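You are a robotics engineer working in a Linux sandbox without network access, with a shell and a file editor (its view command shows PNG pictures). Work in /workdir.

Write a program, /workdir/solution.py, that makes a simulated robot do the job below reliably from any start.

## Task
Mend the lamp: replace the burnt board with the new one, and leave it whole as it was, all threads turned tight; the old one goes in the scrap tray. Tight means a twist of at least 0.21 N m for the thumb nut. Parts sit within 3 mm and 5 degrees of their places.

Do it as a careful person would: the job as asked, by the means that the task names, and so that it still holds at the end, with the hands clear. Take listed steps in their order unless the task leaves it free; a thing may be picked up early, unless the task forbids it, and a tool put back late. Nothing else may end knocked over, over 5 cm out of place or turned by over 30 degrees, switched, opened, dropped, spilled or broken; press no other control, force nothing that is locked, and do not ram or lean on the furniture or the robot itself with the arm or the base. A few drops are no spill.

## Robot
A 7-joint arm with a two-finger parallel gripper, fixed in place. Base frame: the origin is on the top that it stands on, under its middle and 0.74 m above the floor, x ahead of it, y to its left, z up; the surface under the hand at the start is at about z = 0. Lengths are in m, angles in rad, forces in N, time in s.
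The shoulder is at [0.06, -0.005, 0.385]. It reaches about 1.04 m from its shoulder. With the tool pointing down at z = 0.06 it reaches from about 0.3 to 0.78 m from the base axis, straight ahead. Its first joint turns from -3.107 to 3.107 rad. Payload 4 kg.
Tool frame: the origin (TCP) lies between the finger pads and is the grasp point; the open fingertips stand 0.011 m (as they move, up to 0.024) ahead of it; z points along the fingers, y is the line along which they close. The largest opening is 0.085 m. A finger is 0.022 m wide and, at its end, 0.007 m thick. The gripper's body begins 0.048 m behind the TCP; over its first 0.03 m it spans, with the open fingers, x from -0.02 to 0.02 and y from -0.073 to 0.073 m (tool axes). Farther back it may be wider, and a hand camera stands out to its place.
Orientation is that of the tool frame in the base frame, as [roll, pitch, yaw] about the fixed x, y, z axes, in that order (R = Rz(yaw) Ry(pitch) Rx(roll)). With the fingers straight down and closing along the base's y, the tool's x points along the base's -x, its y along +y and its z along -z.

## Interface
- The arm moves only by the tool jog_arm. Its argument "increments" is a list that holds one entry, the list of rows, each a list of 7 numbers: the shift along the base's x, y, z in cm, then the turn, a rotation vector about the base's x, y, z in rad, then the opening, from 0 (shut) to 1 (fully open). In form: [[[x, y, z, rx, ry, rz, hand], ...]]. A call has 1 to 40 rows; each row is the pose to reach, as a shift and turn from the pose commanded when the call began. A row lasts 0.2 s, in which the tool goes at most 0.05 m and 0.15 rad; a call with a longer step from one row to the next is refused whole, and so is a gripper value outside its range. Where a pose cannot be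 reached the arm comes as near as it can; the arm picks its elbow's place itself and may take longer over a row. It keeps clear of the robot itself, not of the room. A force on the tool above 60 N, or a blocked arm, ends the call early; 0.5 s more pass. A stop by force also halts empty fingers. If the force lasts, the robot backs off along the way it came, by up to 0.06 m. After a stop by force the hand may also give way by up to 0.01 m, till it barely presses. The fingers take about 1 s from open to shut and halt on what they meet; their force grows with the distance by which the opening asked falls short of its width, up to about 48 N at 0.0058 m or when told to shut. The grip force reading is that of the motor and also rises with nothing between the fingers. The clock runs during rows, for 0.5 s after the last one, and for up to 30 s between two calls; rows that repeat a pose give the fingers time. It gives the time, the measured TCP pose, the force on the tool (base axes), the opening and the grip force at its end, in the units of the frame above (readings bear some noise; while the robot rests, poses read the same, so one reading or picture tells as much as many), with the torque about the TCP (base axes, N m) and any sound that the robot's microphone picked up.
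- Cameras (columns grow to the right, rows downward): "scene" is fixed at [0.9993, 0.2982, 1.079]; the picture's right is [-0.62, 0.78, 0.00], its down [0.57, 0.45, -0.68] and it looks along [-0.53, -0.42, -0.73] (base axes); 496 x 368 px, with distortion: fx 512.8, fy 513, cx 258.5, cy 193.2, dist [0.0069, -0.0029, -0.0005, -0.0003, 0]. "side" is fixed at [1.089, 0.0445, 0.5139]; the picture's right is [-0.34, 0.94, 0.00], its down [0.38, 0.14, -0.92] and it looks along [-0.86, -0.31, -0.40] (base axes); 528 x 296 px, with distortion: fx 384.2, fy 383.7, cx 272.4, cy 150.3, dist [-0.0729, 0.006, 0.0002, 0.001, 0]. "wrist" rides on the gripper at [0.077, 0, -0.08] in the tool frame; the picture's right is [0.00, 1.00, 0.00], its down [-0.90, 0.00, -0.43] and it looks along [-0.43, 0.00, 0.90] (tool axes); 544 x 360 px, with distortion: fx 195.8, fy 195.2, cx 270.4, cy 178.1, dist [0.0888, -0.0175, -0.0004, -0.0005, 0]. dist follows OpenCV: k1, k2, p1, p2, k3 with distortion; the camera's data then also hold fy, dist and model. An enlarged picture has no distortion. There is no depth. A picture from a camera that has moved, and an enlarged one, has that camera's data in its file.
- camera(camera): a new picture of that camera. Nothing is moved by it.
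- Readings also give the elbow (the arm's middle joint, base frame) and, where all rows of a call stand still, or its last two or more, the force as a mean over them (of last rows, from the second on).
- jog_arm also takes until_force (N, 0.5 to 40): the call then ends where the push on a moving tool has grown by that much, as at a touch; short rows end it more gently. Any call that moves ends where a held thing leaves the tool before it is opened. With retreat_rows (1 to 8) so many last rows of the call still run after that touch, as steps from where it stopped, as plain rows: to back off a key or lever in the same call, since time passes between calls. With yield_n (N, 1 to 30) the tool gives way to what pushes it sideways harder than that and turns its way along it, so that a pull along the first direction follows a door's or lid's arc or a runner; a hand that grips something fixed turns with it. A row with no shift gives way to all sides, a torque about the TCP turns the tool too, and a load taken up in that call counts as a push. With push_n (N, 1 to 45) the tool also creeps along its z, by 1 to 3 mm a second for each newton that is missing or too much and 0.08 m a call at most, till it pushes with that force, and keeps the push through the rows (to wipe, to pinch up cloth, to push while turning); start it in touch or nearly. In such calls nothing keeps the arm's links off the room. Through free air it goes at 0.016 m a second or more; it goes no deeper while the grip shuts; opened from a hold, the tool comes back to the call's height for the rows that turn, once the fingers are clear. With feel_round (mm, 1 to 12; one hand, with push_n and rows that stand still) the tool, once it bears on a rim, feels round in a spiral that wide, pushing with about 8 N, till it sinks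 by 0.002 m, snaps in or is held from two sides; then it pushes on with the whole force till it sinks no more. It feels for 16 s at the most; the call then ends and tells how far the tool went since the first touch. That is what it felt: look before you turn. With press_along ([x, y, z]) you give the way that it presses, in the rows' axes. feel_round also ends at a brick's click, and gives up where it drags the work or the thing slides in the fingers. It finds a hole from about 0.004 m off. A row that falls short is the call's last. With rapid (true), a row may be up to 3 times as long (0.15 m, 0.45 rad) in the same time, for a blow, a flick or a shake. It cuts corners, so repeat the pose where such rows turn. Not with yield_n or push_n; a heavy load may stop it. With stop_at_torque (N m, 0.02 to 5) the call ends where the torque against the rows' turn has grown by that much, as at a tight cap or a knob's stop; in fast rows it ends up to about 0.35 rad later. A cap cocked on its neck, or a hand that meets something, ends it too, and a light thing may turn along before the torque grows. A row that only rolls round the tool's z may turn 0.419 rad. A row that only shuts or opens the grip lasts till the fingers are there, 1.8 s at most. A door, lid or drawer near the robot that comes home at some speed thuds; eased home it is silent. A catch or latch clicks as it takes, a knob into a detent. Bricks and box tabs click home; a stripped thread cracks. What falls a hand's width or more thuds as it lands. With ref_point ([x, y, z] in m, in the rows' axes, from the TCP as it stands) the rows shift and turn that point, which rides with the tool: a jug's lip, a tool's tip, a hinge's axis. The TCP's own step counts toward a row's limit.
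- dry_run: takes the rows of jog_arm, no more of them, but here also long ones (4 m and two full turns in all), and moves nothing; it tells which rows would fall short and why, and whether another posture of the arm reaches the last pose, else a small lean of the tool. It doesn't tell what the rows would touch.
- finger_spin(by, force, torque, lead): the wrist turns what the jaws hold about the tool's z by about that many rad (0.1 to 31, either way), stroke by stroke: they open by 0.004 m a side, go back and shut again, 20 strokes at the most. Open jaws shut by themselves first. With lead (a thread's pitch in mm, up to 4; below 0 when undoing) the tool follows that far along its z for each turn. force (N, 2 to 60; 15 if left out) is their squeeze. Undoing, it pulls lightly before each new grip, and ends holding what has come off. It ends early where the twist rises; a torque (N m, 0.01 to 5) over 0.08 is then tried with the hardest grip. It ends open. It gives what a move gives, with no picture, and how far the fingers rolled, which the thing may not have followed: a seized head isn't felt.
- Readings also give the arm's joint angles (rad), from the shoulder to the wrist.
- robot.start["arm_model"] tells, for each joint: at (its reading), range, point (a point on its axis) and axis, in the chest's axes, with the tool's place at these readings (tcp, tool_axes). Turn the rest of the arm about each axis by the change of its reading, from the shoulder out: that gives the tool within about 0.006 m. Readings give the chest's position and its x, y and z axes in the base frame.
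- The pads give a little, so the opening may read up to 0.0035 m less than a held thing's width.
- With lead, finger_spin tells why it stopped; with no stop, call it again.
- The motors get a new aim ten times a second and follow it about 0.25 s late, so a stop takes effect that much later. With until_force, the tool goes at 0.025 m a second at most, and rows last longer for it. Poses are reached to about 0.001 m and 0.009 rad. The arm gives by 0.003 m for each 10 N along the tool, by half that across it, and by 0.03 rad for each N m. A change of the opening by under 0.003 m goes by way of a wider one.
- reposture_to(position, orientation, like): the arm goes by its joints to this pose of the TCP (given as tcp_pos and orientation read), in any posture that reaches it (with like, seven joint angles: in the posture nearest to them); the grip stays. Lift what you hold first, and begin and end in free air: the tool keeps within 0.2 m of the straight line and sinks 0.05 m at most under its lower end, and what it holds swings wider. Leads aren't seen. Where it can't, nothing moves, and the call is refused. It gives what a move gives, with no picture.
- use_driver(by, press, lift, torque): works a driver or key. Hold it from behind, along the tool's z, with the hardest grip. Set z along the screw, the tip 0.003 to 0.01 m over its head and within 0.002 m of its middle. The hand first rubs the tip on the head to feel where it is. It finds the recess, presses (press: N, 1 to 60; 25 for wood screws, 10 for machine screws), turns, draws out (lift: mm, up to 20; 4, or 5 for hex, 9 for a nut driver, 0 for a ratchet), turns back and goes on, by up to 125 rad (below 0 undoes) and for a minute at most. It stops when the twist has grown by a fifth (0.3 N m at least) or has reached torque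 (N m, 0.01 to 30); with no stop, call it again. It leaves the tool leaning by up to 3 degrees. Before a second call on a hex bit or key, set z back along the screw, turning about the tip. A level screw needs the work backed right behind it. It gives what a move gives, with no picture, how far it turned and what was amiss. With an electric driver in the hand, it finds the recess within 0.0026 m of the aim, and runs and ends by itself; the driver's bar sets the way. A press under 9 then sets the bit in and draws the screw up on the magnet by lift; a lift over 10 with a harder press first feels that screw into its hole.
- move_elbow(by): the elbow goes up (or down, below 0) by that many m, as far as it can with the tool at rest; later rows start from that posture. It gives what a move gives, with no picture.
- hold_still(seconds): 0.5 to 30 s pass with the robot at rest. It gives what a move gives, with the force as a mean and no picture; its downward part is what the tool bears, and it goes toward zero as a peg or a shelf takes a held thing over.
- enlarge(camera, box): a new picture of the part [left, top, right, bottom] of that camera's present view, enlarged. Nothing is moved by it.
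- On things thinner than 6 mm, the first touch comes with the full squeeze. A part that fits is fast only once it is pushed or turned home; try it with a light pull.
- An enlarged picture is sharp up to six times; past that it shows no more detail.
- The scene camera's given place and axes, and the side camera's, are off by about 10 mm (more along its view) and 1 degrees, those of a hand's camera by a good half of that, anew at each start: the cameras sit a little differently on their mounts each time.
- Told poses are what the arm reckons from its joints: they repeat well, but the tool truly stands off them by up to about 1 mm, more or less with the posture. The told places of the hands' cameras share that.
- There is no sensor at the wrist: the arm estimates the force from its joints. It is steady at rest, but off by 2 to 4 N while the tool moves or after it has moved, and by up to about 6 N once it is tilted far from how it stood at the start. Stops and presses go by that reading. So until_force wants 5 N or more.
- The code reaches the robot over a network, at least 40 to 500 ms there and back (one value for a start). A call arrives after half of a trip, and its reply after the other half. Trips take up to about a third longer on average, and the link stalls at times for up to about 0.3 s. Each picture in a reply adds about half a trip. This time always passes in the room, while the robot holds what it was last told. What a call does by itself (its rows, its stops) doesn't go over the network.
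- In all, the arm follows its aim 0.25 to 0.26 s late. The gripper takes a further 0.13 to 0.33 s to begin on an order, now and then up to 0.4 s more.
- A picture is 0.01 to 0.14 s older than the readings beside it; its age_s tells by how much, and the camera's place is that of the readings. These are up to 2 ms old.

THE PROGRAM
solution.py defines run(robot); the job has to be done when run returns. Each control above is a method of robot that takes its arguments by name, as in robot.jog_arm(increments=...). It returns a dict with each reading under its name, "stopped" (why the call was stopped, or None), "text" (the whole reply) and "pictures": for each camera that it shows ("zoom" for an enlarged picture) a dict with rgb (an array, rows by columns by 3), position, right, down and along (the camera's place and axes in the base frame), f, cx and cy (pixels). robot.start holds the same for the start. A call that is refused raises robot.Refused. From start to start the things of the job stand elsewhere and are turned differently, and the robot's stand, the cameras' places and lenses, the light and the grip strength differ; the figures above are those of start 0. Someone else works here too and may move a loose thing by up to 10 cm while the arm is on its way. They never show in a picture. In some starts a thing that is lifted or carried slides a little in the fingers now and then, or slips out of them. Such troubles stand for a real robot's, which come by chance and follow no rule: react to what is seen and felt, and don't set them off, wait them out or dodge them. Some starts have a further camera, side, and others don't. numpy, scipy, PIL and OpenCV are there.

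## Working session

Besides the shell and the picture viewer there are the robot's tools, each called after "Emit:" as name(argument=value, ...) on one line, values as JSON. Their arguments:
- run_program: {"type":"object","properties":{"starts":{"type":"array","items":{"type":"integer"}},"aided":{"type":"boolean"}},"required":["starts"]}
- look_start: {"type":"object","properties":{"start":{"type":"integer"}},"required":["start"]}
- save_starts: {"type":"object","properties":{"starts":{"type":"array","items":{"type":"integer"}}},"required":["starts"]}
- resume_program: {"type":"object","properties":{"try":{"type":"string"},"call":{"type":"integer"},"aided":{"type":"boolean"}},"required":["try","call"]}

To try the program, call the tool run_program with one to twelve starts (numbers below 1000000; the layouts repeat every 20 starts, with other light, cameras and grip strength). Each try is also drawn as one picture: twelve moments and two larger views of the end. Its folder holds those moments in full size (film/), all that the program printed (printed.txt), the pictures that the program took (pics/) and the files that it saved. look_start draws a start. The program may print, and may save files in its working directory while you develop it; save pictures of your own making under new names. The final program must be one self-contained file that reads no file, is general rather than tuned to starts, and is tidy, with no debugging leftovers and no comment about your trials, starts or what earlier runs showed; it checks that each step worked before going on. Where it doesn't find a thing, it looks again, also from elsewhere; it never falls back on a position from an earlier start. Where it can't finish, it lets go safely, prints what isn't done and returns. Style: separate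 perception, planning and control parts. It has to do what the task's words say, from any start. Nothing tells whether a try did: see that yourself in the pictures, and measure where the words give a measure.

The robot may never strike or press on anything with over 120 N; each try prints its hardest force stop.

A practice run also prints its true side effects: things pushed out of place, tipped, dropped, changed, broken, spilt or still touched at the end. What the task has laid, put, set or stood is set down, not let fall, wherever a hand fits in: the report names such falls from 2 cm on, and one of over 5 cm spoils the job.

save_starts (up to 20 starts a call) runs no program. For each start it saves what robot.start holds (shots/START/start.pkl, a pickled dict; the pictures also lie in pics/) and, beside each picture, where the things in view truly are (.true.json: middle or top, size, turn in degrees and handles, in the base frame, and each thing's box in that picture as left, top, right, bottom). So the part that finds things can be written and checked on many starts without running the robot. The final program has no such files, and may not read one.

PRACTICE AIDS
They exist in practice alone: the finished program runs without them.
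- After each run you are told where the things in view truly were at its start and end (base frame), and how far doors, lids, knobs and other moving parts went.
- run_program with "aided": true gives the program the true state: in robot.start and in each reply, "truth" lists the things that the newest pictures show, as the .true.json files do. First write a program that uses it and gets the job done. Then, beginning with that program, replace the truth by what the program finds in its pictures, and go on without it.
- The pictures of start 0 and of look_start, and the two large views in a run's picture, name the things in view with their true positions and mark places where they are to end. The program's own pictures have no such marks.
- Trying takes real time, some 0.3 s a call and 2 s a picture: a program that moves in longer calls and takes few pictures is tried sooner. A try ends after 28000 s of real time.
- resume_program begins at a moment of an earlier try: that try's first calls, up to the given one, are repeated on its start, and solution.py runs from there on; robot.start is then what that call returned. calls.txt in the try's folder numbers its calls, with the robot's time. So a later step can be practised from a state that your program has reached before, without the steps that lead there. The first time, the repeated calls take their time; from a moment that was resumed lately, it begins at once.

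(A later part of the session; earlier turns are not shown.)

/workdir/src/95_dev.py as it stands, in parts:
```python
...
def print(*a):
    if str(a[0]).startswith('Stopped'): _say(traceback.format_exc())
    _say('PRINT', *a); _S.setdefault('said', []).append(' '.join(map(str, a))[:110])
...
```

Emit:
run_program(starts=[144,145,146,147,148,149,150,151,152,153,154,155])

```text
start 144: the program ran to its end; ended at 2031 s after 975 calls; force stops 0; side effects: none; picture: runs/036_start144/film.png
truly, at the start (base frame, m): board middle [0.911, -0.161, 0.009], turned 86.0 degrees; reflector middle [0.55, -0.187, 0.08], turned -180.0 degrees; amber shield middle [0.55, -0.187, 0.096], turned -180.0 degrees; thumb nut middle [0.635, -0.187, 0.113], turned -180.0 degrees; thumb nut middle [0.465, -0.187, 0.113], turned -180.0 degrees; burnt board middle [0.55, -0.187, 0.064], turned -180.0 degrees; scrap top [0.17, -0.24, 0.004], turned -180.0 degrees; scrap tray middle [0.17, -0.24, 0.015], turned -180.0 degrees; lid middle [0.27, -0.05, 0.164], turned 173.0 degrees
truly, at the end (base frame, m): board middle [0.551, -0.187, 0.064], turned 180.0 degrees; reflector middle [0.55, -0.187, 0.08], turned 180.0 degrees; amber shield middle [0.551, -0.187, 0.096], turned -180.0 degrees; thumb nut middle [0.635, -0.187, 0.113], turned 150.0 degrees; thumb nut middle [0.465, -0.187, 0.113], turned 174.0 degrees; burnt board middle [0.172, -0.241, 0.013], turned -180.0 degrees; scrap top [0.17, -0.24, 0.004], turned -180.0 degrees; lid middle [0.27, -0.05, 0.164], turned 173.0 degrees; leaflet middle [0.609, -0.491, 0.133], turned -179.0 degrees; full ink bottle middle [0.27, -0.05, 0.084], turned 173.0 degrees
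Trying again: the window is no longer where it was.
The second thumb nut stands a twist of 0.40 N m.
The first thumb nut stands a twist of 0.42 N m.
The second thumb nut stands a twist of 0.43 N m.
The lamp is mended and the burnt board is in the scrap tray.

start 145: the program ran to its end; ended at 1923 s after 1042 calls; force stops 0; side effects: none; picture: runs/036_start145/film.png
truly, at the start (base frame, m): board middle [0.727, 0.512, 0.009], turned 168.0 degrees; reflector middle [0.521, 0.257, 0.08], turned -135.0 degrees; lamp window middle [0.521, 0.257, 0.093], turned -135.0 degrees; amber shield middle [0.521, 0.257, 0.096], turned -135.0 degrees; thumb nut middle [0.581, 0.317, 0.113], turned -135.0 degrees; thumb nut middle [0.461, 0.197, 0.113], turned -135.0 degrees; burnt board middle [0.521, 0.257, 0.064], turned -135.0 degrees; scrap top [0.29, -0.049, 0.004], turned -135.0 degrees; lid middle [0.226, 0.156, 0.164], turned -142.0 degrees; full ink bottle middle [0.226, 0.156, 0.084], turned -142.0 degrees
truly, at the end (base frame, m): board middle [0.522, 0.257, 0.064], turned -135.0 degrees; reflector middle [0.522, 0.256, 0.08], turned -135.0 degrees; lamp window middle [0.522, 0.257, 0.093], turned -135.0 degrees; amber shield middle [0.521, 0.257, 0.096], turned -135.0 degrees; thumb nut middle [0.581, 0.317, 0.113], turned -85.0 degrees; thumb nut middle [0.461, 0.197, 0.113], turned 127.0 degrees; burnt board middle [0.291, -0.048, 0.013], turned -135.0 degrees; scrap top [0.29, -0.05, 0.004], turned -135.0 degrees; lid middle [0.226, 0.156, 0.164], turned -142.0 degrees; leaflet middle [0.778, 0.125, 0.133], turned -150.0 degrees; full ink bottle middle [0.226, 0.156, 0.084], turned -142.0 degrees
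Trying again: the new board is no longer where it was.
Trying again: the thing slipped out of the fingers.
Trying again: the new board lies where the hand cannot get at it.
The second thumb nut stands a twist of 0.64 N m.
The first thumb nut stands a twist of 0.63 N m.
The second thumb nut stands a twist of 0.42 N m.
The lamp is mended and the burnt board is in the scrap tray.

start 146: the program ran to its end; ended at 1254 s after 802 calls; force stops 0; side effects: none; picture: runs/036_start146/film.png
truly, at the start (base frame, m): board middle [0.303, 0.328, 0.009], turned -166.0 degrees; reflector middle [0.4, 0.137, 0.08], turned 0.0 degrees; lamp window middle [0.4, 0.137, 0.093], turned 0.0 degrees; amber shield middle [0.4, 0.137, 0.096], turned 0.0 degrees; thumb nut middle [0.315, 0.137, 0.113], turned 0.0 degrees; thumb nut middle [0.485, 0.137, 0.113], turned 0.0 degrees; burnt board middle [0.4, 0.137, 0.064], turned 0.0 degrees; scrap top [0.78, 0.19, 0.004], turned 0.0 degrees; lid middle [0.68, 0.0, 0.164], turned -7.0 degrees; full ink bottle middle [0.68, 0.0, 0.084], turned -7.0 degrees
truly, at the end (base frame, m): board middle [0.4, 0.137, 0.064], turned -180.0 degrees; reflector middle [0.4, 0.137, 0.08], turned 0.0 degrees; lamp window middle [0.4, 0.137, 0.093], turned 0.0 degrees; amber shield middle [0.399, 0.137, 0.096], turned 0.0 degrees; thumb nut middle [0.315, 0.137, 0.113], turned -35.0 degrees; thumb nut middle [0.485, 0.137, 0.113], turned 66.0 degrees; burnt board middle [0.78, 0.189, 0.013], turned 0.0 degrees; scrap top [0.78, 0.19, 0.004], turned 0.0 degrees; lid middle [0.68, 0.0, 0.164], turned -7.0 degrees; full ink bottle middle [0.68, 0.0, 0.084], turned -7.0 degrees; leaflet middle [0.435, 0.506, 0.133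], turned -1.0 degrees
The second thumb nut stands a twist of 0.42 N m.
The first thumb nut stands a twist of 0.38 N m.
The second thumb nut stands a twist of 0.65 N m.
The lamp is mended and the burnt board is in the scrap tray.

start 147: the program ran to its end; ended at 1649 s after 975 calls; force stops 0; side effects: none; picture: runs/036_start147/film.png
truly, at the start (base frame, m): board middle [0.861, -0.33, 0.009], turned -156.0 degrees; reflector middle [0.5, -0.187, 0.08], turned -180.0 degrees; lamp window middle [0.5, -0.187, 0.093], turned -180.0 degrees; amber shield middle [0.5, -0.187, 0.096], turned -180.0 degrees; thumb nut middle [0.585, -0.187, 0.113], turned -180.0 degrees; thumb nut middle [0.415, -0.187, 0.113], turned -180.0 degrees; burnt board middle [0.5, -0.187, 0.064], turned -180.0 degrees; scrap top [0.12, -0.24, 0.004], turned -180.0 degrees; leaflet middle [0.421, -0.533, 0.133], turned 170.0 degrees; scrap tray middle [0.12, -0.24, 0.015], turned -180.0 degrees; lid middle [0.22, -0.05, 0.164], turned 173.0 degrees
truly, at the end (base frame, m): board middle [0.501, -0.187, 0.064], turned -180.0 degrees; reflector middle [0.5, -0.186, 0.08], turned 180.0 degrees; lamp window middle [0.501, -0.187, 0.093], turned -180.0 degrees; amber shield middle [0.5, -0.187, 0.096], turned 180.0 degrees; thumb nut middle [0.585, -0.187, 0.113], turned -138.0 degrees; thumb nut middle [0.415, -0.187, 0.113], turned 140.0 degrees; burnt board middle [0.122, -0.241, 0.013], turned 180.0 degrees; scrap top [0.12, -0.24, 0.004], turned -180.0 degrees; lid middle [0.22, -0.05, 0.164], turned 173.0 degrees; full ink bottle middle [0.22, -0.05, 0.084], turned 173.0 degrees; leaflet middle [0.421, -0.533, 0.133], turned 170.0 degrees
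Trying again: the first thumb nut is gone from the fingers.
Trying again: the thing slipped out of the fingers.
The second thumb nut stands a twist of 0.41 N m.
The first thumb nut stands a twist of 0.46 N m.
The second thumb nut stands a twist of 0.48 N m.
The lamp is mended and the burnt board is in the scrap tray.

start 148: the program ran to its end; ended at 1440 s after 856 calls; force stops 0; side effects: none; picture: runs/036_start148/film.png
truly, at the start (base frame, m): board middle [0.395, -0.038, 0.009], turned -40.0 degrees; reflector middle [0.469, 0.238, 0.08], turned 45.0 degrees; lamp window middle [0.469, 0.238, 0.093], turned 45.0 degrees; amber shield middle [0.469, 0.238, 0.096], turned 45.0 degrees; thumb nut middle [0.409, 0.178, 0.113], turned 45.0 degrees; thumb nut middle [0.529, 0.299, 0.113], turned 45.0 degrees; burnt board middle [0.469, 0.238, 0.064], turned 45.0 degrees; scrap top [0.7, 0.545, 0.004], turned 45.0 degrees; leaflet middle [0.207, 0.404, 0.133], turned 27.0 degrees
truly, at the end (base frame, m): board middle [0.469, 0.238, 0.064], turned 45.0 degrees; reflector middle [0.469, 0.239, 0.08], turned 45.0 degrees; lamp window middle [0.469, 0.239, 0.093], turned 45.0 degrees; amber shield middle [0.469, 0.239, 0.096], turned 45.0 degrees; thumb nut middle [0.409, 0.178, 0.113], turned -10.0 degrees; thumb nut middle [0.529, 0.299, 0.113], turned 106.0 degrees; burnt board middle [0.7, 0.546, 0.013], turned 45.0 degrees; scrap top [0.7, 0.545, 0.004], turned 45.0 degrees; lid middle [0.764, 0.34, 0.164], turned 38.0 degrees; leaflet middle [0.207, 0.404, 0.133], turned 27.0 degrees; full ink bottle middle [0.764, 0.34, 0.084], turned 38.0 degrees
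The second thumb nut stands a twist of 0.39 N m.
The first thumb nut stands a twist of 0.47 N m.
The second thumb nut stands a twist of 0.45 N m.
The lamp is mended and the burnt board is in the scrap tray.

start 149: the program ran to its end; ended at 1487 s after 883 calls; force stops 0; side effects: none; picture: runs/036_start149/film.png
truly, at the start (base frame, m): board middle [0.762, -0.117, 0.009], turned -162.0 degrees; reflector middle [0.55, -0.187, 0.08], turned -180.0 degrees; amber shield middle [0.55, -0.187, 0.096], turned -180.0 degrees; thumb nut middle [0.635, -0.187, 0.113], turned -180.0 degrees; thumb nut middle [0.465, -0.187, 0.113], turned -180.0 degrees; burnt board middle [0.55, -0.187, 0.064], turned -180.0 degrees; scrap top [0.17, -0.24, 0.004], turned -180.0 degrees; lid middle [0.27, -0.05, 0.164], turned 173.0 degrees; full ink bottle middle [0.27, -0.05, 0.084], turned 173.0 degrees
truly, at the end (base frame, m): board middle [0.551, -0.187, 0.064], turned -180.0 degrees; reflector middle [0.55, -0.187, 0.08], turned 180.0 degrees; amber shield middle [0.551, -0.187, 0.096], turned -180.0 degrees; thumb nut middle [0.635, -0.187, 0.113], turned 34.0 degrees; thumb nut middle [0.465, -0.187, 0.113], turned 171.0 degrees; burnt board middle [0.172, -0.24, 0.013], turned 180.0 degrees; scrap top [0.17, -0.24, 0.004], turned -180.0 degrees; lid middle [0.27, -0.05, 0.164], turned 173.0 degrees; leaflet middle [0.644, -0.46, 0.133], turned -168.0 degrees; full ink bottle middle [0.27, -0.05, 0.084], turned 173.0 degrees
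Trying again: the first thumb nut is no longer where it was.
The second thumb nut stands a twist of 0.44 N m.
The first thumb nut stands a twist of 0.39 N m.
The second thumb nut stands a twist of 0.42 N m.
The lamp is mended and the burnt board is in the scrap tray.

start 150: the program ran to its end; ended at 1265 s after 806 calls; force stops 0; side effects: none; picture: runs/036_start150/film.png
truly, at the start (base frame, m): board middle [0.282, -0.095, 0.009], turned -151.0 degrees; reflector middle [0.5, -0.163, 0.08], turned 0.0 degrees; lamp window middle [0.5, -0.163, 0.093], turned 0.0 degrees; amber shield middle [0.5, -0.163, 0.096], turned 0.0 degrees; thumb nut middle [0.415, -0.163, 0.113], turned 0.0 degrees; thumb nut middle [0.585, -0.163, 0.113], turned 0.0 degrees; burnt board middle [0.5, -0.163, 0.064], turned 0.0 degrees; scrap top [0.88, -0.11, 0.004], turned 0.0 degrees; lid middle [0.78, -0.3, 0.164], turned -7.0 degrees
truly, at the end (base frame, m): board middle [0.501, -0.163, 0.064], turned -180.0 degrees; reflector middle [0.499, -0.163, 0.08], turned 0.0 degrees; lamp window middle [0.5, -0.164, 0.093], turned 0.0 degrees; amber shield middle [0.501, -0.163, 0.096], turned 0.0 degrees; thumb nut middle [0.415, -0.163, 0.113], turned -28.0 degrees; thumb nut middle [0.585, -0.163, 0.113], turned -4.0 degrees; burnt board middle [0.88, -0.11, 0.013], turned 0.0 degrees; scrap top [0.88, -0.11, 0.004], turned 0.0 degrees; lid middle [0.78, -0.3, 0.164], turned -7.0 degrees; leaflet middle [0.404, 0.121, 0.133], turned -7.0 degrees; full ink bottle middle [0.78, -0.3, 0.084], turned -7.0 degrees
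Trying again: the thing slipped out of the fingers.
The second thumb nut stands a twist of 0.55 N m.
The first thumb nut stands a twist of 0.38 N m.
The second thumb nut stands a twist of 0.57 N m.
The lamp is mended and the burnt board is in the scrap tray.

start 151: the program ran to its end; ended at 1807 s after 998 calls; force stops 0; side effects: none; picture: runs/036_start151/film.png
truly, at the start (base frame, m): board middle [0.034, 0.296, 0.009], turned -166.0 degrees; reflector middle [0.45, 0.187, 0.08], turned 0.0 degrees; amber shield middle [0.45, 0.187, 0.096], turned 0.0 degrees; thumb nut middle [0.365, 0.187, 0.113], turned 0.0 degrees; thumb nut middle [0.535, 0.187, 0.113], turned 0.0 degrees; burnt board middle [0.45, 0.187, 0.064], turned 0.0 degrees; scrap top [0.83, 0.24, 0.004], turned 0.0 degrees; lid middle [0.73, 0.05, 0.164], turned -7.0 degrees; full ink bottle middle [0.73, 0.05, 0.084], turned -7.0 degrees
truly, at the end (base frame, m): board middle [0.45, 0.186, 0.064], turned 180.0 degrees; reflector middle [0.45, 0.187, 0.08], turned 0.0 degrees; amber shield middle [0.45, 0.187, 0.096], turned 0.0 degrees; thumb nut middle [0.365, 0.187, 0.113], turned -10.0 degrees; thumb nut middle [0.535, 0.187, 0.113], turned 34.0 degrees; burnt board middle [0.83, 0.24, 0.013], turned 0.0 degrees; scrap top [0.83, 0.24, 0.004], turned 0.0 degrees; lid middle [0.73, 0.05, 0.164], turned -7.0 degrees; leaflet middle [0.415, 0.496, 0.133], turned 6.0 degrees; full ink bottle middle [0.73, 0.05, 0.084], turned -7.0 degrees
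Trying again: the thing slipped out of the fingers.
Trying again: the thing slipped out of the fingers.
The second thumb nut stands a twist of 0.39 N m.
The first thumb nut stands a twist of 0.40 N m.
The second thumb nut stands a twist of 0.55 N m.
The lamp is mended and the burnt board is in the scrap tray.

start 152: the program ran to its end; ended at 1253 s after 840 calls; force stops 0; side effects: none; picture: runs/036_start152/film.png
truly, at the start (base frame, m): board middle [0.27, -0.226, 0.009], turned 176.0 degrees; reflector middle [0.5, -0.163, 0.08], turned 0.0 degrees; lamp window middle [0.5, -0.163, 0.093], turned 0.0 degrees; amber shield middle [0.5, -0.163, 0.096], turned 0.0 degrees; thumb nut middle [0.415, -0.163, 0.113], turned 0.0 degrees; thumb nut middle [0.585, -0.163, 0.113], turned 0.0 degrees; burnt board middle [0.5, -0.163, 0.064], turned 0.0 degrees; scrap top [0.88, -0.11, 0.004], turned 0.0 degrees; lid middle [0.78, -0.3, 0.164], turned -7.0 degrees; leaflet middle [0.49, 0.059, 0.133], turned -19.0 degrees; full ink bottle middle [0.78, -0.3, 0.084], turned -7.0 degrees
truly, at the end (base frame, m): board middle [0.501, -0.164, 0.064], turned 180.0 degrees; reflector middle [0.501, -0.164, 0.08], turned 0.0 degrees; lamp window middle [0.501, -0.163, 0.093], turned 0.0 degrees; amber shield middle [0.5, -0.164, 0.096], turned 0.0 degrees; thumb nut middle [0.415, -0.163, 0.113], turned -31.0 degrees; thumb nut middle [0.585, -0.163, 0.113], turned 30.0 degrees; burnt board middle [0.88, -0.111, 0.013], turned -1.0 degrees; scrap top [0.88, -0.11, 0.004], turned 0.0 degrees; leaflet middle [0.49, 0.059, 0.133], turned -19.0 degrees; lid middle [0.78, -0.3, 0.164], turned -7.0 degrees; full ink bottle middle [0.78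, -0.3, 0.084], turned -7.0 degrees
The second thumb nut stands a twist of 0.39 N m.
The first thumb nut stands a twist of 0.51 N m.
The second thumb nut stands a twist of 0.40 N m.
The lamp is mended and the burnt board is in the scrap tray.

start 153: the program ran to its end; ended at 1515 s after 962 calls; force stops 0; side effects: none; picture: runs/036_start153/film.png
truly, at the start (base frame, m): board middle [0.935, -0.201, 0.009], turned 124.0 degrees; reflector middle [0.55, -0.187, 0.08], turned -180.0 degrees; lamp window middle [0.55, -0.187, 0.093], turned -180.0 degrees; amber shield middle [0.55, -0.187, 0.096], turned -180.0 degrees; thumb nut middle [0.635, -0.187, 0.113], turned -180.0 degrees; thumb nut middle [0.465, -0.187, 0.113], turned -180.0 degrees; burnt board middle [0.55, -0.187, 0.064], turned -180.0 degrees; scrap top [0.17, -0.24, 0.004], turned -180.0 degrees; lid middle [0.27, -0.05, 0.164], turned 173.0 degrees; leaflet middle [0.437, -0.495, 0.133], turned 177.0 degrees; full ink bottle middle [0.27, -0.05, 0.084], turned 173.0 degrees
truly, at the end (base frame, m): board middle [0.551, -0.187, 0.064], turned 180.0 degrees; reflector middle [0.551, -0.187, 0.08], turned 180.0 degrees; lamp window middle [0.551, -0.187, 0.093], turned 180.0 degrees; amber shield middle [0.551, -0.187, 0.096], turned -180.0 degrees; thumb nut middle [0.635, -0.187, 0.113], turned 151.0 degrees; thumb nut middle [0.465, -0.187, 0.113], turned 156.0 degrees; burnt board middle [0.172, -0.241, 0.013], turned -180.0 degrees; scrap top [0.17, -0.24, 0.004], turned -180.0 degrees; lid middle [0.27, -0.05, 0.164], turned 173.0 degrees; leaflet middle [0.437, -0.495, 0.133], turned 177.0 degrees; full ink bottle middle [0.27, -0.05, 0.084],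 turned 173.0 degrees
Trying again: the thing slipped out of the fingers.
Trying again: the thing slipped out of the fingers.
Trying again: the thing slipped out of the fingers.
The second thumb nut stands a twist of 0.40 N m.
The first thumb nut stands a twist of 0.38 N m.
The second thumb nut stands a twist of 0.38 N m.
The lamp is mended and the burnt board is in the scrap tray.

start 154: the program ran to its end; ended at 1427 s after 801 calls; force stops 0; side effects: none; picture: runs/036_start154/film.png
truly, at the start (base frame, m): board middle [0.276, 0.114, 0.009], turned 156.0 degrees; reflector middle [0.469, 0.238, 0.08], turned 45.0 degrees; lamp window middle [0.469, 0.238, 0.093], turned 45.0 degrees; amber shield middle [0.469, 0.238, 0.096], turned 45.0 degrees; thumb nut middle [0.409, 0.178, 0.113], turned 45.0 degrees; thumb nut middle [0.529, 0.299, 0.113], turned 45.0 degrees; burnt board middle [0.469, 0.238, 0.064], turned 45.0 degrees; scrap top [0.7, 0.545, 0.004], turned 45.0 degrees; leaflet middle [0.26, 0.455, 0.133], turned 45.0 degrees; lid middle [0.764, 0.34, 0.164], turned 38.0 degrees
truly, at the end (base frame, m): board middle [0.469, 0.239, 0.064], turned -135.0 degrees; reflector middle [0.469, 0.239, 0.08], turned 45.0 degrees; lamp window middle [0.469, 0.239, 0.093], turned 45.0 degrees; amber shield middle [0.469, 0.239, 0.096], turned 45.0 degrees; thumb nut middle [0.409, 0.178, 0.113], turned 66.0 degrees; thumb nut middle [0.529, 0.299, 0.113], turned 72.0 degrees; burnt board middle [0.702, 0.545, 0.013], turned 45.0 degrees; scrap top [0.7, 0.545, 0.004], turned 45.0 degrees; lid middle [0.764, 0.34, 0.164], turned 38.0 degrees; leaflet middle [0.26, 0.455, 0.133], turned 45.0 degrees; full ink bottle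 middle [0.764, 0.34, 0.084], turned 38.0 degrees
Trying again: the second thumb nut is no longer where it was.
The second thumb nut stands a twist of 0.41 N m.
The first thumb nut stands a twist of 0.44 N m.
The second thumb nut stands a twist of 0.58 N m.
The lamp is mended and the burnt board is in the scrap tray.

start 155: the program ran to its end; ended at 1299 s after 819 calls; force stops 0; side effects: none; picture: runs/036_start155/film.png
truly, at the start (base frame, m): board middle [0.296, -0.091, 0.009], turned 103.0 degrees; reflector middle [0.469, 0.238, 0.08], turned 45.0 degrees; lamp window middle [0.469, 0.238, 0.093], turned 45.0 degrees; amber shield middle [0.469, 0.238, 0.096], turned 45.0 degrees; thumb nut middle [0.409, 0.178, 0.113], turned 45.0 degrees; thumb nut middle [0.529, 0.299, 0.113], turned 45.0 degrees; burnt board middle [0.469, 0.238, 0.064], turned 45.0 degrees; scrap top [0.7, 0.545, 0.004], turned 45.0 degrees
truly, at the end (base frame, m): board middle [0.468, 0.238, 0.064], turned -135.0 degrees; reflector middle [0.469, 0.238, 0.08], turned 45.0 degrees; amber shield middle [0.468, 0.238, 0.096], turned 45.0 degrees; thumb nut middle [0.409, 0.178, 0.113], turned 28.0 degrees; thumb nut middle [0.529, 0.299, 0.113], turned 76.0 degrees; burnt board middle [0.7, 0.544, 0.013], turned 45.0 degrees; scrap top [0.7, 0.545, 0.004], turned 45.0 degrees; lid middle [0.764, 0.34, 0.164], turned 38.0 degrees; full ink bottle middle [0.764, 0.34, 0.084], turned 38.0 degrees; leaflet middle [0.199, 0.454, 0.133], turned 33.0 degrees
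The second thumb nut stands a twist of 0.51 N m.
The first thumb nut stands a twist of 0.50 N m.
The second thumb nut stands a twist of 0.53 N m.
The lamp is mended and the burnt board is in the scrap tray.
```

```bash
cd /workdir
PYTHONPATH=.:$PYTHONPATH python3 lastframes.py 036; cat lastframes.py | head -30; ls runs/036_start155 runs/036_start155/film | head -40
```

```text
import sys,glob
from PIL import Image,ImageDraw
fs=[sorted(glob.glob(d+'/film/*.png'))[-1] for d in sorted(glob.glob(f'runs/{sys.argv[1]}_start*'),key=lambda d:int(d.split('start')[1]))]
W,H=400,297; im=Image.new('RGB',(4*W,H*((len(fs)+3)//4)))
for k,f in enumerate(fs):
    t=Image.open(f).convert('RGB').resize((W,H),Image.LANCZOS); ImageDraw.Draw(t).text((4,4),f.split('/')[1],fill=(255,255,0)); im.paste(t,(k%4*W,k//4*H))
im.save('tmp/last.png')
runs/036_start155:
calls.txt
film
film.png
pics
printed.txt
solution.py

runs/036_start155/film:
00_0s.png
01_57s.png
02_99s.png
03_159s.png
04_223s.png
05_315s.png
06_442s.png
07_607s.png
08_787s.png
09_971s.png
10_1136s.png
11_1299s.png
```

View /workdir/tmp/last.png

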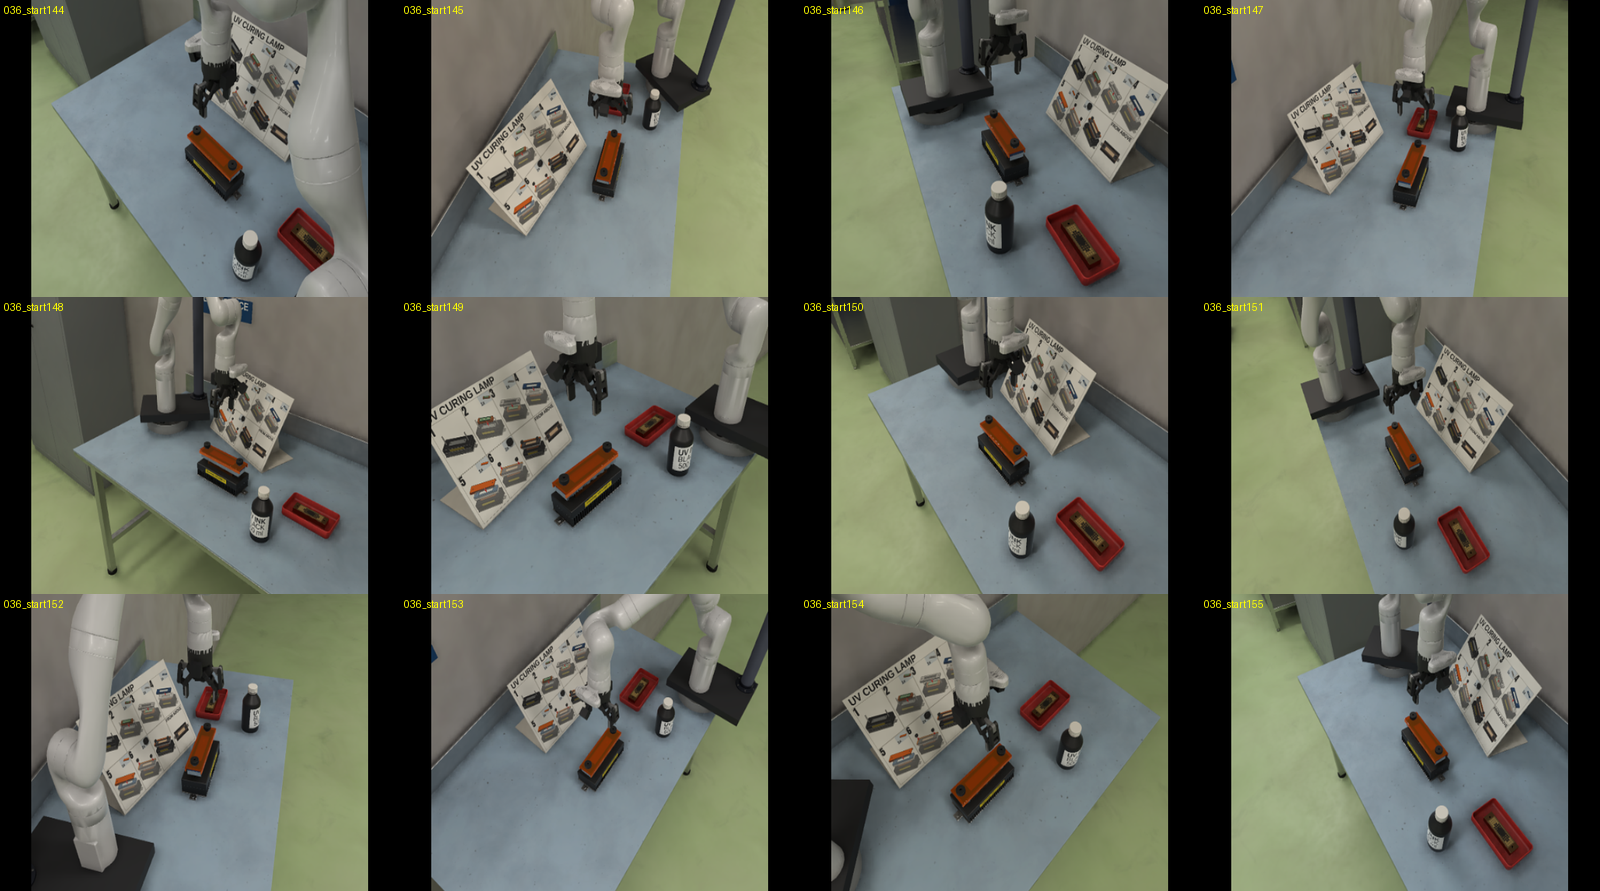

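```bash
cd /workdir && ls runs | grep -E "^025" ; ls runs/025_*/pics | head -40; ls runs/025_*/*.png
```

```text
025_start0
000_scene.json
000_scene.png
000_side.json
000_side.png
000_wrist.json
000_wrist.png
004_wrist.json
004_wrist.png
006_wrist.json
006_wrist.png
009_wrist.json
009_wrist.png
011_wrist.json
011_wrist.png
014_wrist.json
014_wrist.png
016_wrist.json
016_wrist.png
020_wrist.json
020_wrist.png
024_wrist.json
024_wrist.png
028_wrist.json
028_wrist.png
032_wrist.json
032_wrist.png
035_wrist.json
035_wrist.png
039_wrist.json
039_wrist.png
042_wrist.json
042_wrist.png
046_wrist.json
046_wrist.png
050_wrist.json
050_wrist.png
058_wrist.json
058_wrist.png
059_zoom.json
059_zoom.png
runs/025_start0/film.png
runs/025_start0/top_burnt_0.png
runs/025_start0/top_burnt_1.png
runs/025_start0/top_burnt_2.png
runs/025_start0/top_new_0.png
runs/025_start0/top_new_1.png
runs/025_start0/top_new_2.png
runs/025_start0/top_reflector_0.png
runs/025_start0/top_reflector_1.png
runs/025_start0/top_reflector_2.png
runs/025_start0/top_window_0.png
runs/025_start0/top_window_1.png
runs/025_start0/top_window_2.png
runs/025_start0/under_new.png
runs/025_start0/under_reflector.png
runs/025_start0/under_window.png
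```

Emit:
run_program(starts=[156,157,158,159,160,161,162,163,164,165,166,167])

```text
start 156: the program ran to its end; ended at 1556 s after 797 calls; force stops 0; side effects: none; picture: runs/037_start156/film.png
truly, at the start (base frame, m): board middle [0.029, 0.354, 0.009], turned -68.0 degrees; reflector middle [0.257, 0.451, 0.08], turned 45.0 degrees; lamp window middle [0.257, 0.451, 0.093], turned 45.0 degrees; amber shield middle [0.257, 0.451, 0.096], turned 45.0 degrees; thumb nut middle [0.196, 0.39, 0.113], turned 45.0 degrees; thumb nut middle [0.317, 0.511, 0.113], turned 45.0 degrees; burnt board middle [0.257, 0.451, 0.064], turned 45.0 degrees; scrap top [0.488, 0.757, 0.004], turned 45.0 degrees; lid middle [0.551, 0.552, 0.164], turned 38.0 degrees; leaflet middle [0.033, 0.689, 0.133], turned 55.0 degrees
truly, at the end (base frame, m): board middle [0.257, 0.451, 0.064], turned -135.0 degrees; reflector middle [0.257, 0.45, 0.08], turned 45.0 degrees; lamp window middle [0.257, 0.451, 0.093], turned 45.0 degrees; amber shield middle [0.256, 0.451, 0.096], turned 45.0 degrees; thumb nut middle [0.196, 0.39, 0.113], turned -17.0 degrees; thumb nut middle [0.317, 0.511, 0.113], turned 115.0 degrees; burnt board middle [0.488, 0.756, 0.013], turned 45.0 degrees; scrap top [0.488, 0.757, 0.004], turned 45.0 degrees; lid middle [0.551, 0.552, 0.164], turned 38.0 degrees; leaflet middle [0.033, 0.689, 0.133], turned 55.0 degrees; full ink bottle middle [0.551, 0.552, 0.084], turned 38.0 degrees
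The second thumb nut stands a twist of 0.45 N m.
The first thumb nut stands a twist of 0.45 N m.
The second thumb nut stands a twist of 0.53 N m.
The lamp is mended and the burnt board is in the scrap tray.

start 157: the program ran to its end; ended at 1610 s after 820 calls; force stops 0; side effects: none; picture: runs/037_start157/film.png
truly, at the start (base frame, m): board middle [0.325, 0.074, 0.009], turned -161.0 degrees; reflector middle [0.539, 0.168, 0.08], turned 45.0 degrees; lamp window middle [0.539, 0.168, 0.093], turned 45.0 degrees; amber shield middle [0.539, 0.168, 0.096], turned 45.0 degrees; thumb nut middle [0.479, 0.108, 0.113], turned 45.0 degrees; thumb nut middle [0.6, 0.228, 0.113], turned 45.0 degrees; burnt board middle [0.539, 0.168, 0.064], turned 45.0 degrees; scrap top [0.771, 0.474, 0.004], turned 45.0 degrees
truly, at the end (base frame, m): board middle [0.54, 0.168, 0.064], turned -135.0 degrees; reflector middle [0.54, 0.168, 0.08], turned 45.0 degrees; lamp window middle [0.54, 0.168, 0.093], turned 45.0 degrees; amber shield middle [0.539, 0.167, 0.096], turned 45.0 degrees; thumb nut middle [0.479, 0.108, 0.113], turned 8.0 degrees; thumb nut middle [0.6, 0.228, 0.113], turned 59.0 degrees; burnt board middle [0.773, 0.475, 0.013], turned 45.0 degrees; scrap top [0.771, 0.474, 0.004], turned 45.0 degrees; lid middle [0.834, 0.269, 0.164], turned 38.0 degrees; full ink bottle middle [0.834, 0.269, 0.084], turned 38.0 degrees; leaflet middle [0.389, 0.476, 0.133], turned 38.0 degrees
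The second thumb nut stands a twist of 0.35 N m.
The first thumb nut stands a twist of 0.51 N m.
The second thumb nut stands a twist of 0.39 N m.
The lamp is mended and the burnt board is in the scrap tray.

start 158: the program ran to its end; ended at 1617 s after 856 calls; force stops 0; side effects: none; picture: runs/037_start158/film.png
truly, at the start (base frame, m): board middle [0.825, -0.164, 0.009], turned 2.0 degrees; reflector middle [0.45, -0.187, 0.08], turned -180.0 degrees; lamp window middle [0.45, -0.187, 0.093], turned -180.0 degrees; amber shield middle [0.45, -0.187, 0.096], turned -180.0 degrees; thumb nut middle [0.535, -0.187, 0.113], turned -180.0 degrees; thumb nut middle [0.365, -0.187, 0.113], turned -180.0 degrees; burnt board middle [0.45, -0.187, 0.064], turned -180.0 degrees; scrap top [0.07, -0.24, 0.004], turned -180.0 degrees; leaflet middle [0.373, -0.469, 0.133], turned -178.0 degrees; lid middle [0.17, -0.05, 0.164], turned 173.0 degrees
truly, at the end (base frame, m): board middle [0.451, -0.187, 0.064], turned 0.0 degrees; reflector middle [0.45, -0.187, 0.08], turned 180.0 degrees; lamp window middle [0.451, -0.187, 0.093], turned 180.0 degrees; amber shield middle [0.451, -0.188, 0.096], turned 180.0 degrees; thumb nut middle [0.535, -0.187, 0.113], turned -135.0 degrees; thumb nut middle [0.365, -0.187, 0.113], turned 166.0 degrees; burnt board middle [0.071, -0.249, 0.013], turned -180.0 degrees; scrap top [0.07, -0.24, 0.004], turned -180.0 degrees; lid middle [0.17, -0.05, 0.164], turned 173.0 degrees; leaflet middle [0.373, -0.469, 0.133], turned -178.0 degrees; full ink bottle middle [0.17, -0.05, 0.084], turned 173.0 degrees
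The second thumb nut stands a twist of 0.43 N m.
The first thumb nut stands a twist of 0.46 N m.
The second thumb nut stands a twist of 0.66 N m.
The lamp is mended and the burnt board is in the scrap tray.

start 159: the program ran to its end; ended at 1392 s after 819 calls; force stops 0; side effects: none; picture: runs/037_start159/film.png
truly, at the start (base frame, m): board middle [0.135, 0.262, 0.009], turned -95.0 degrees; reflector middle [0.38, -0.115, 0.08], turned -45.0 degrees; amber shield middle [0.38, -0.115, 0.096], turned -45.0 degrees; thumb nut middle [0.32, -0.055, 0.113], turned -45.0 degrees; thumb nut middle [0.44, -0.175, 0.113], turned -45.0 degrees; burnt board middle [0.38, -0.115, 0.064], turned -45.0 degrees; scrap top [0.686, -0.346, 0.004], turned -45.0 degrees; lid middle [0.481, -0.41, 0.164], turned -52.0 degrees; full ink bottle middle [0.481, -0.41, 0.084], turned -52.0 degrees
truly, at the end (base frame, m): board middle [0.38, -0.116, 0.064], turned 135.0 degrees; reflector middle [0.379, -0.115, 0.08], turned -45.0 degrees; amber shield middle [0.379, -0.115, 0.096], turned -45.0 degrees; thumb nut middle [0.32, -0.055, 0.113], turned -108.0 degrees; thumb nut middle [0.44, -0.175, 0.113], turned -90.0 degrees; burnt board middle [0.686, -0.347, 0.013], turned -45.0 degrees; scrap top [0.686, -0.346, 0.004], turned -45.0 degrees; lid middle [0.481, -0.41, 0.164], turned -52.0 degrees; leaflet middle [0.526, 0.127, 0.133], turned -56.0 degrees; full ink bottle middle [0.481, -0.41, 0.084], turned -52.0 degrees
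The second thumb nut stands a twist of 0.39 N m.
The first thumb nut stands a twist of 0.40 N m.
The second thumb nut stands a twist of 0.41 N m.
The lamp is mended and the burnt board is in the scrap tray.

start 160: the program ran to its end; ended at 1526 s after 832 calls; force stops 0; side effects: none; picture: runs/037_start160/film.png
truly, at the start (base frame, m): board middle [0.49, -0.325, 0.009], turned 53.0 degrees; reflector middle [0.5, -0.187, 0.08], turned -180.0 degrees; lamp window middle [0.5, -0.187, 0.093], turned -180.0 degrees; amber shield middle [0.5, -0.187, 0.096], turned -180.0 degrees; thumb nut middle [0.585, -0.187, 0.113], turned -180.0 degrees; thumb nut middle [0.415, -0.187, 0.113], turned -180.0 degrees; burnt board middle [0.5, -0.187, 0.064], turned -180.0 degrees; scrap top [0.12, -0.24, 0.004], turned -180.0 degrees; lid middle [0.22, -0.05, 0.164], turned 173.0 degrees; full ink bottle middle [0.22, -0.05, 0.084], turned 173.0 degrees
truly, at the end (base frame, m): board middle [0.5, -0.187, 0.064], turned 0.0 degrees; reflector middle [0.5, -0.187, 0.08], turned -180.0 degrees; lamp window middle [0.501, -0.188, 0.093], turned -180.0 degrees; amber shield middle [0.501, -0.187, 0.096], turned 180.0 degrees; thumb nut middle [0.585, -0.187, 0.113], turned -176.0 degrees; thumb nut middle [0.415, -0.187, 0.113], turned -174.0 degrees; burnt board middle [0.121, -0.24, 0.013], turned -180.0 degrees; scrap top [0.12, -0.24, 0.004], turned -180.0 degrees; lid middle [0.22, -0.05, 0.164], turned 173.0 degrees; full ink bottle middle [0.22, -0.05, 0.084], turned 173.0 degrees; leaflet middle [0.376, -0.538, 0.133], turned 172.0 degrees
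The second thumb nut stands a twist of 0.40 N m.
The first thumb nut stands a twist of 0.44 N m.
The second thumb nut stands a twist of 0.48 N m.
The lamp is mended and the burnt board is in the scrap tray.

start 161: the program ran to its end; ended at 1307 s after 787 calls; force stops 0; side effects: none; picture: runs/037_start161/film.png
truly, at the start (base frame, m): board middle [0.217, 0.236, 0.009], turned -29.0 degrees; reflector middle [0.327, 0.38, 0.08], turned 45.0 degrees; amber shield middle [0.327, 0.38, 0.096], turned 45.0 degrees; thumb nut middle [0.267, 0.32, 0.113], turned 45.0 degrees; thumb nut middle [0.387, 0.44, 0.113], turned 45.0 degrees; burnt board middle [0.327, 0.38, 0.064], turned 45.0 degrees; scrap top [0.559, 0.686, 0.004], turned 45.0 degrees; lid middle [0.622, 0.481, 0.164], turned 38.0 degrees; full ink bottle middle [0.622, 0.481, 0.084], turned 38.0 degrees
truly, at the end (base frame, m): board middle [0.328, 0.38, 0.064], turned 45.0 degrees; reflector middle [0.328, 0.38, 0.08], turned 45.0 degrees; amber shield middle [0.328, 0.379, 0.096], turned 45.0 degrees; thumb nut middle [0.267, 0.32, 0.113], turned 29.0 degrees; thumb nut middle [0.387, 0.44, 0.113], turned 44.0 degrees; burnt board middle [0.558, 0.686, 0.013], turned 45.0 degrees; scrap top [0.559, 0.686, 0.004], turned 45.0 degrees; lid middle [0.622, 0.481, 0.164], turned 38.0 degrees; full ink bottle middle [0.622, 0.481, 0.084], turned 38.0 degrees; leaflet middle [0.043, 0.562, 0.133], turned 53.0 degrees
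The second thumb nut stands a twist of 0.44 N m.
The first thumb nut stands a twist of 0.39 N m.
The second thumb nut stands a twist of 0.38 N m.
The lamp is mended and the burnt board is in the scrap tray.

start 162: the program ran to its end; ended at 1415 s after 889 calls; force stops 0; side effects: none; picture: runs/037_start162/film.png
truly, at the start (base frame, m): board middle [0.165, 0.246, 0.009], turned 61.0 degrees; reflector middle [0.4, 0.137, 0.08], turned 0.0 degrees; lamp window middle [0.4, 0.137, 0.093], turned 0.0 degrees; amber shield middle [0.4, 0.137, 0.096], turned 0.0 degrees; thumb nut middle [0.315, 0.137, 0.113], turned 0.0 degrees; thumb nut middle [0.485, 0.137, 0.113], turned 0.0 degrees; burnt board middle [0.4, 0.137, 0.064], turned 0.0 degrees; scrap top [0.78, 0.19, 0.004], turned 0.0 degrees; leaflet middle [0.357, 0.481, 0.133], turned 1.0 degrees
truly, at the end (base frame, m): board middle [0.4, 0.137, 0.064], turned 0.0 degrees; reflector middle [0.401, 0.137, 0.08], turned 0.0 degrees; lamp window middle [0.4, 0.137, 0.093], turned 0.0 degrees; amber shield middle [0.399, 0.137, 0.096], turned 0.0 degrees; thumb nut middle [0.315, 0.137, 0.113], turned -65.0 degrees; thumb nut middle [0.485, 0.137, 0.113], turned -81.0 degrees; burnt board middle [0.78, 0.189, 0.013], turned 0.0 degrees; scrap top [0.78, 0.19, 0.004], turned 0.0 degrees; lid middle [0.68, 0.0, 0.164], turned -7.0 degrees; full ink bottle middle [0.68, 0.0, 0.084], turned -7.0 degrees; leaflet middle [0.357, 0.481, 0.133], turned 1.0 degrees
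Trying again: the shield is no longer where it was.
The second thumb nut stands a twist of 0.38 N m.
The first thumb nut stands a twist of 0.48 N m.
The second thumb nut stands a twist of 0.45 N m.
The lamp is mended and the burnt board is in the scrap tray.

start 163: the program ran to its end; ended at 1670 s after 916 calls; force stops 0; side effects: none; picture: runs/037_start163/film.png
truly, at the start (base frame, m): board middle [-0.003, 0.257, 0.009], turned 147.0 degrees; reflector middle [0.35, 0.187, 0.08], turned 0.0 degrees; lamp window middle [0.35, 0.187, 0.093], turned 0.0 degrees; amber shield middle [0.35, 0.187, 0.096], turned 0.0 degrees; thumb nut middle [0.265, 0.187, 0.113], turned 0.0 degrees; thumb nut middle [0.435, 0.187, 0.113], turned 0.0 degrees; burnt board middle [0.35, 0.187, 0.064], turned 0.0 degrees; scrap top [0.73, 0.24, 0.004], turned 0.0 degrees; lid middle [0.63, 0.05, 0.164], turned -7.0 degrees; full ink bottle middle [0.63, 0.05, 0.084], turned -7.0 degrees; leaflet middle [0.451, 0.527, 0.133], turned 10.0 degrees
truly, at the end (base frame, m): board middle [0.35, 0.186, 0.064], turned 0.0 degrees; reflector middle [0.351, 0.187, 0.08], turned 0.0 degrees; lamp window middle [0.351, 0.187, 0.093], turned 0.0 degrees; amber shield middle [0.35, 0.187, 0.096], turned 0.0 degrees; thumb nut middle [0.265, 0.187, 0.113], turned -62.0 degrees; thumb nut middle [0.435, 0.187, 0.113], turned 41.0 degrees; burnt board middle [0.722, 0.239, 0.013], turned 0.0 degrees; scrap top [0.73, 0.24, 0.004], turned 0.0 degrees; lid middle [0.63, 0.05, 0.164], turned -7.0 degrees; full ink bottle middle [0.63, 0.05, 0.084], turned -7.0 degrees; leaflet middle [0.451, 0.527, 0.133], turned 10.0 degrees
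The second thumb nut stands a twist of 0.35 N m.
The first thumb nut stands a twist of 0.38 N m.
The second thumb nut stands a twist of 0.40 N m.
The lamp is mended and the burnt board is in the scrap tray.

start 164: the program ran to its end; ended at 1616 s after 981 calls; force stops 0; side effects: none; picture: runs/037_start164/film.png
truly, at the start (base frame, m): board middle [0.911, -0.161, 0.009], turned 86.0 degrees; reflector middle [0.55, -0.187, 0.08], turned -180.0 degrees; lamp window middle [0.55, -0.187, 0.093], turned -180.0 degrees; amber shield middle [0.55, -0.187, 0.096], turned -180.0 degrees; thumb nut middle [0.635, -0.187, 0.113], turned -180.0 degrees; thumb nut middle [0.465, -0.187, 0.113], turned -180.0 degrees; burnt board middle [0.55, -0.187, 0.064], turned -180.0 degrees; scrap top [0.17, -0.24, 0.004], turned -180.0 degrees; lid middle [0.27, -0.05, 0.164], turned 173.0 degrees; full ink bottle middle [0.27, -0.05, 0.084], turned 173.0 degrees
truly, at the end (base frame, m): board middle [0.551, -0.187, 0.064], turned 180.0 degrees; reflector middle [0.551, -0.187, 0.08], turned 180.0 degrees; lamp window middle [0.55, -0.187, 0.093], turned -180.0 degrees; amber shield middle [0.55, -0.188, 0.096], turned 180.0 degrees; thumb nut middle [0.635, -0.187, 0.113], turned -79.0 degrees; thumb nut middle [0.465, -0.187, 0.113], turned 143.0 degrees; burnt board middle [0.173, -0.24, 0.013], turned 180.0 degrees; scrap top [0.17, -0.24, 0.004], turned -180.0 degrees; lid middle [0.27, -0.05, 0.164], turned 173.0 degrees; leaflet middle [0.609, -0.491, 0.133], turned -179.0 degrees; full ink bottle middle [0.27, -0.05, 0.084], turned 173.0 degrees
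Trying again: the thing slipped out of the fingers.
The second thumb nut stands a twist of 0.39 N m.
The first thumb nut stands a twist of 0.35 N m.
The second thumb nut stands a twist of 0.43 N m.
The lamp is mended and the burnt board is in the scrap tray.

start 165: the program ran to its end; ended at 1310 s after 831 calls; force stops 0; side effects: none; picture: runs/037_start165/film.png
truly, at the start (base frame, m): board middle [0.727, 0.512, 0.009], turned 168.0 degrees; reflector middle [0.521, 0.257, 0.08], turned -135.0 degrees; lamp window middle [0.521, 0.257, 0.093], turned -135.0 degrees; amber shield middle [0.521, 0.257, 0.096], turned -135.0 degrees; thumb nut middle [0.581, 0.317, 0.113], turned -135.0 degrees; thumb nut middle [0.461, 0.197, 0.113], turned -135.0 degrees; burnt board middle [0.521, 0.257, 0.064], turned -135.0 degrees; scrap top [0.29, -0.05, 0.004], turned -135.0 degrees; lid middle [0.226, 0.156, 0.164], turned -142.0 degrees; full ink bottle middle [0.226, 0.156, 0.084], turned -142.0 degrees
truly, at the end (base frame, m): board middle [0.522, 0.257, 0.064], turned -136.0 degrees; reflector middle [0.521, 0.256, 0.08], turned -135.0 degrees; lamp window middle [0.522, 0.257, 0.093], turned -135.0 degrees; amber shield middle [0.522, 0.256, 0.096], turned -135.0 degrees; thumb nut middle [0.581, 0.317, 0.113], turned -109.0 degrees; thumb nut middle [0.461, 0.197, 0.113], turned -152.0 degrees; burnt board middle [0.299, -0.041, 0.013], turned -135.0 degrees; scrap top [0.29, -0.05, 0.004], turned -135.0 degrees; lid middle [0.226, 0.156, 0.164], turned -142.0 degrees; leaflet middle [0.777, 0.126, 0.133], turned -150.0 degrees; full ink bottle middle [0.226, 0.156, 0.084], turned -142.0 degrees
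The second thumb nut stands a twist of 0.47 N m.
The first thumb nut stands a twist of 0.50 N m.
The second thumb nut stands a twist of 0.58 N m.
The lamp is mended and the burnt board is in the scrap tray.

start 166: the program ran to its end; ended at 1559 s after 867 calls; force stops 0; side effects: none; picture: runs/037_start166/film.png
truly, at the start (base frame, m): board middle [0.303, 0.328, 0.009], turned -166.0 degrees; reflector middle [0.4, 0.137, 0.08], turned 0.0 degrees; amber shield middle [0.4, 0.137, 0.096], turned 0.0 degrees; thumb nut middle [0.315, 0.137, 0.113], turned 0.0 degrees; thumb nut middle [0.485, 0.137, 0.113], turned 0.0 degrees; burnt board middle [0.4, 0.137, 0.064], turned 0.0 degrees; scrap top [0.78, 0.19, 0.004], turned 0.0 degrees; leaflet middle [0.435, 0.506, 0.133], turned -1.0 degrees
truly, at the end (base frame, m): board middle [0.4, 0.137, 0.064], turned 179.0 degrees; reflector middle [0.399, 0.137, 0.08], turned 0.0 degrees; amber shield middle [0.4, 0.138, 0.096], turned 0.0 degrees; thumb nut middle [0.315, 0.137, 0.113], turned -116.0 degrees; thumb nut middle [0.485, 0.137, 0.113], turned 66.0 degrees; burnt board middle [0.78, 0.189, 0.013], turned 0.0 degrees; scrap top [0.78, 0.19, 0.004], turned 0.0 degrees; lid middle [0.68, 0.0, 0.164], turned -7.0 degrees; full ink bottle middle [0.68, 0.0, 0.084], turned -7.0 degrees; leaflet middle [0.435, 0.506, 0.133], turned -1.0 degrees
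Trying again: the second thumb nut is no longer where it was.
The second thumb nut stands a twist of 0.41 N m.
The first thumb nut stands a twist of 0.39 N m.
The second thumb nut stands a twist of 0.47 N m.
The lamp is mended and the burnt board is in the scrap tray.

start 167: the program ran to its end; ended at 1544 s after 874 calls; force stops 0; side effects: none; picture: runs/037_start167/film.png
truly, at the start (base frame, m): board middle [0.861, -0.33, 0.009], turned -156.0 degrees; reflector middle [0.5, -0.187, 0.08], turned -180.0 degrees; lamp window middle [0.5, -0.187, 0.093], turned -180.0 degrees; amber shield middle [0.5, -0.187, 0.096], turned -180.0 degrees; thumb nut middle [0.585, -0.187, 0.113], turned -180.0 degrees; thumb nut middle [0.415, -0.187, 0.113], turned -180.0 degrees; burnt board middle [0.5, -0.187, 0.064], turned -180.0 degrees; scrap top [0.12, -0.24, 0.004], turned -180.0 degrees; leaflet middle [0.421, -0.533, 0.133], turned 170.0 degrees; scrap tray middle [0.12, -0.24, 0.015], turned -180.0 degrees; lid middle [0.22, -0.05, 0.164], turned 173.0 degrees
truly, at the end (base frame, m): board middle [0.501, -0.187, 0.064], turned 180.0 degrees; reflector middle [0.5, -0.187, 0.08], turned -180.0 degrees; lamp window middle [0.501, -0.187, 0.093], turned -180.0 degrees; amber shield middle [0.501, -0.186, 0.096], turned 180.0 degrees; thumb nut middle [0.585, -0.187, 0.113], turned -132.0 degrees; thumb nut middle [0.415, -0.187, 0.113], turned 127.0 degrees; burnt board middle [0.123, -0.24, 0.013], turned 180.0 degrees; scrap top [0.12, -0.24, 0.004], turned -180.0 degrees; lid middle [0.22, -0.05, 0.164], turned 173.0 degrees; full ink bottle middle [0.22, -0.05, 0.084], turned 173.0 degrees; leaflet middle [0.421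, -0.533, 0.133], turned 170.0 degrees
The second thumb nut stands a twist of 0.42 N m.
The first thumb nut stands a twist of 0.42 N m.
The second thumb nut stands a twist of 0.52 N m.
The lamp is mended and the burnt board is in the scrap tray.
```

```bash
cd /workdir
PYTHONPATH=.:$PYTHONPATH python3 lastframes.py 037
python3 - <<'EOF'
from PIL import Image
fs=['runs/025_start0/top_new_0.png','runs/025_start0/top_new_1.png','runs/025_start0/top_burnt_0.png','runs/025_start0/under_new.png']
ims=[Image.open(f).convert('RGB') for f in fs]
print([i.size for i in ims])
W=760
ims=[i.resize((W,int(i.size[1]*W/i.size[0]))) for i in ims]
H=max(i.size[1] for i in ims)
o=Image.new('RGB',(2*W,2*H))
for k,i in enumerate(ims): o.paste(i,(k%2*W,k//2*H))
o.save('tmp/boards.png')
EOF
```

```text
[(544, 358), (544, 358), (544, 358), (528, 296)]
```

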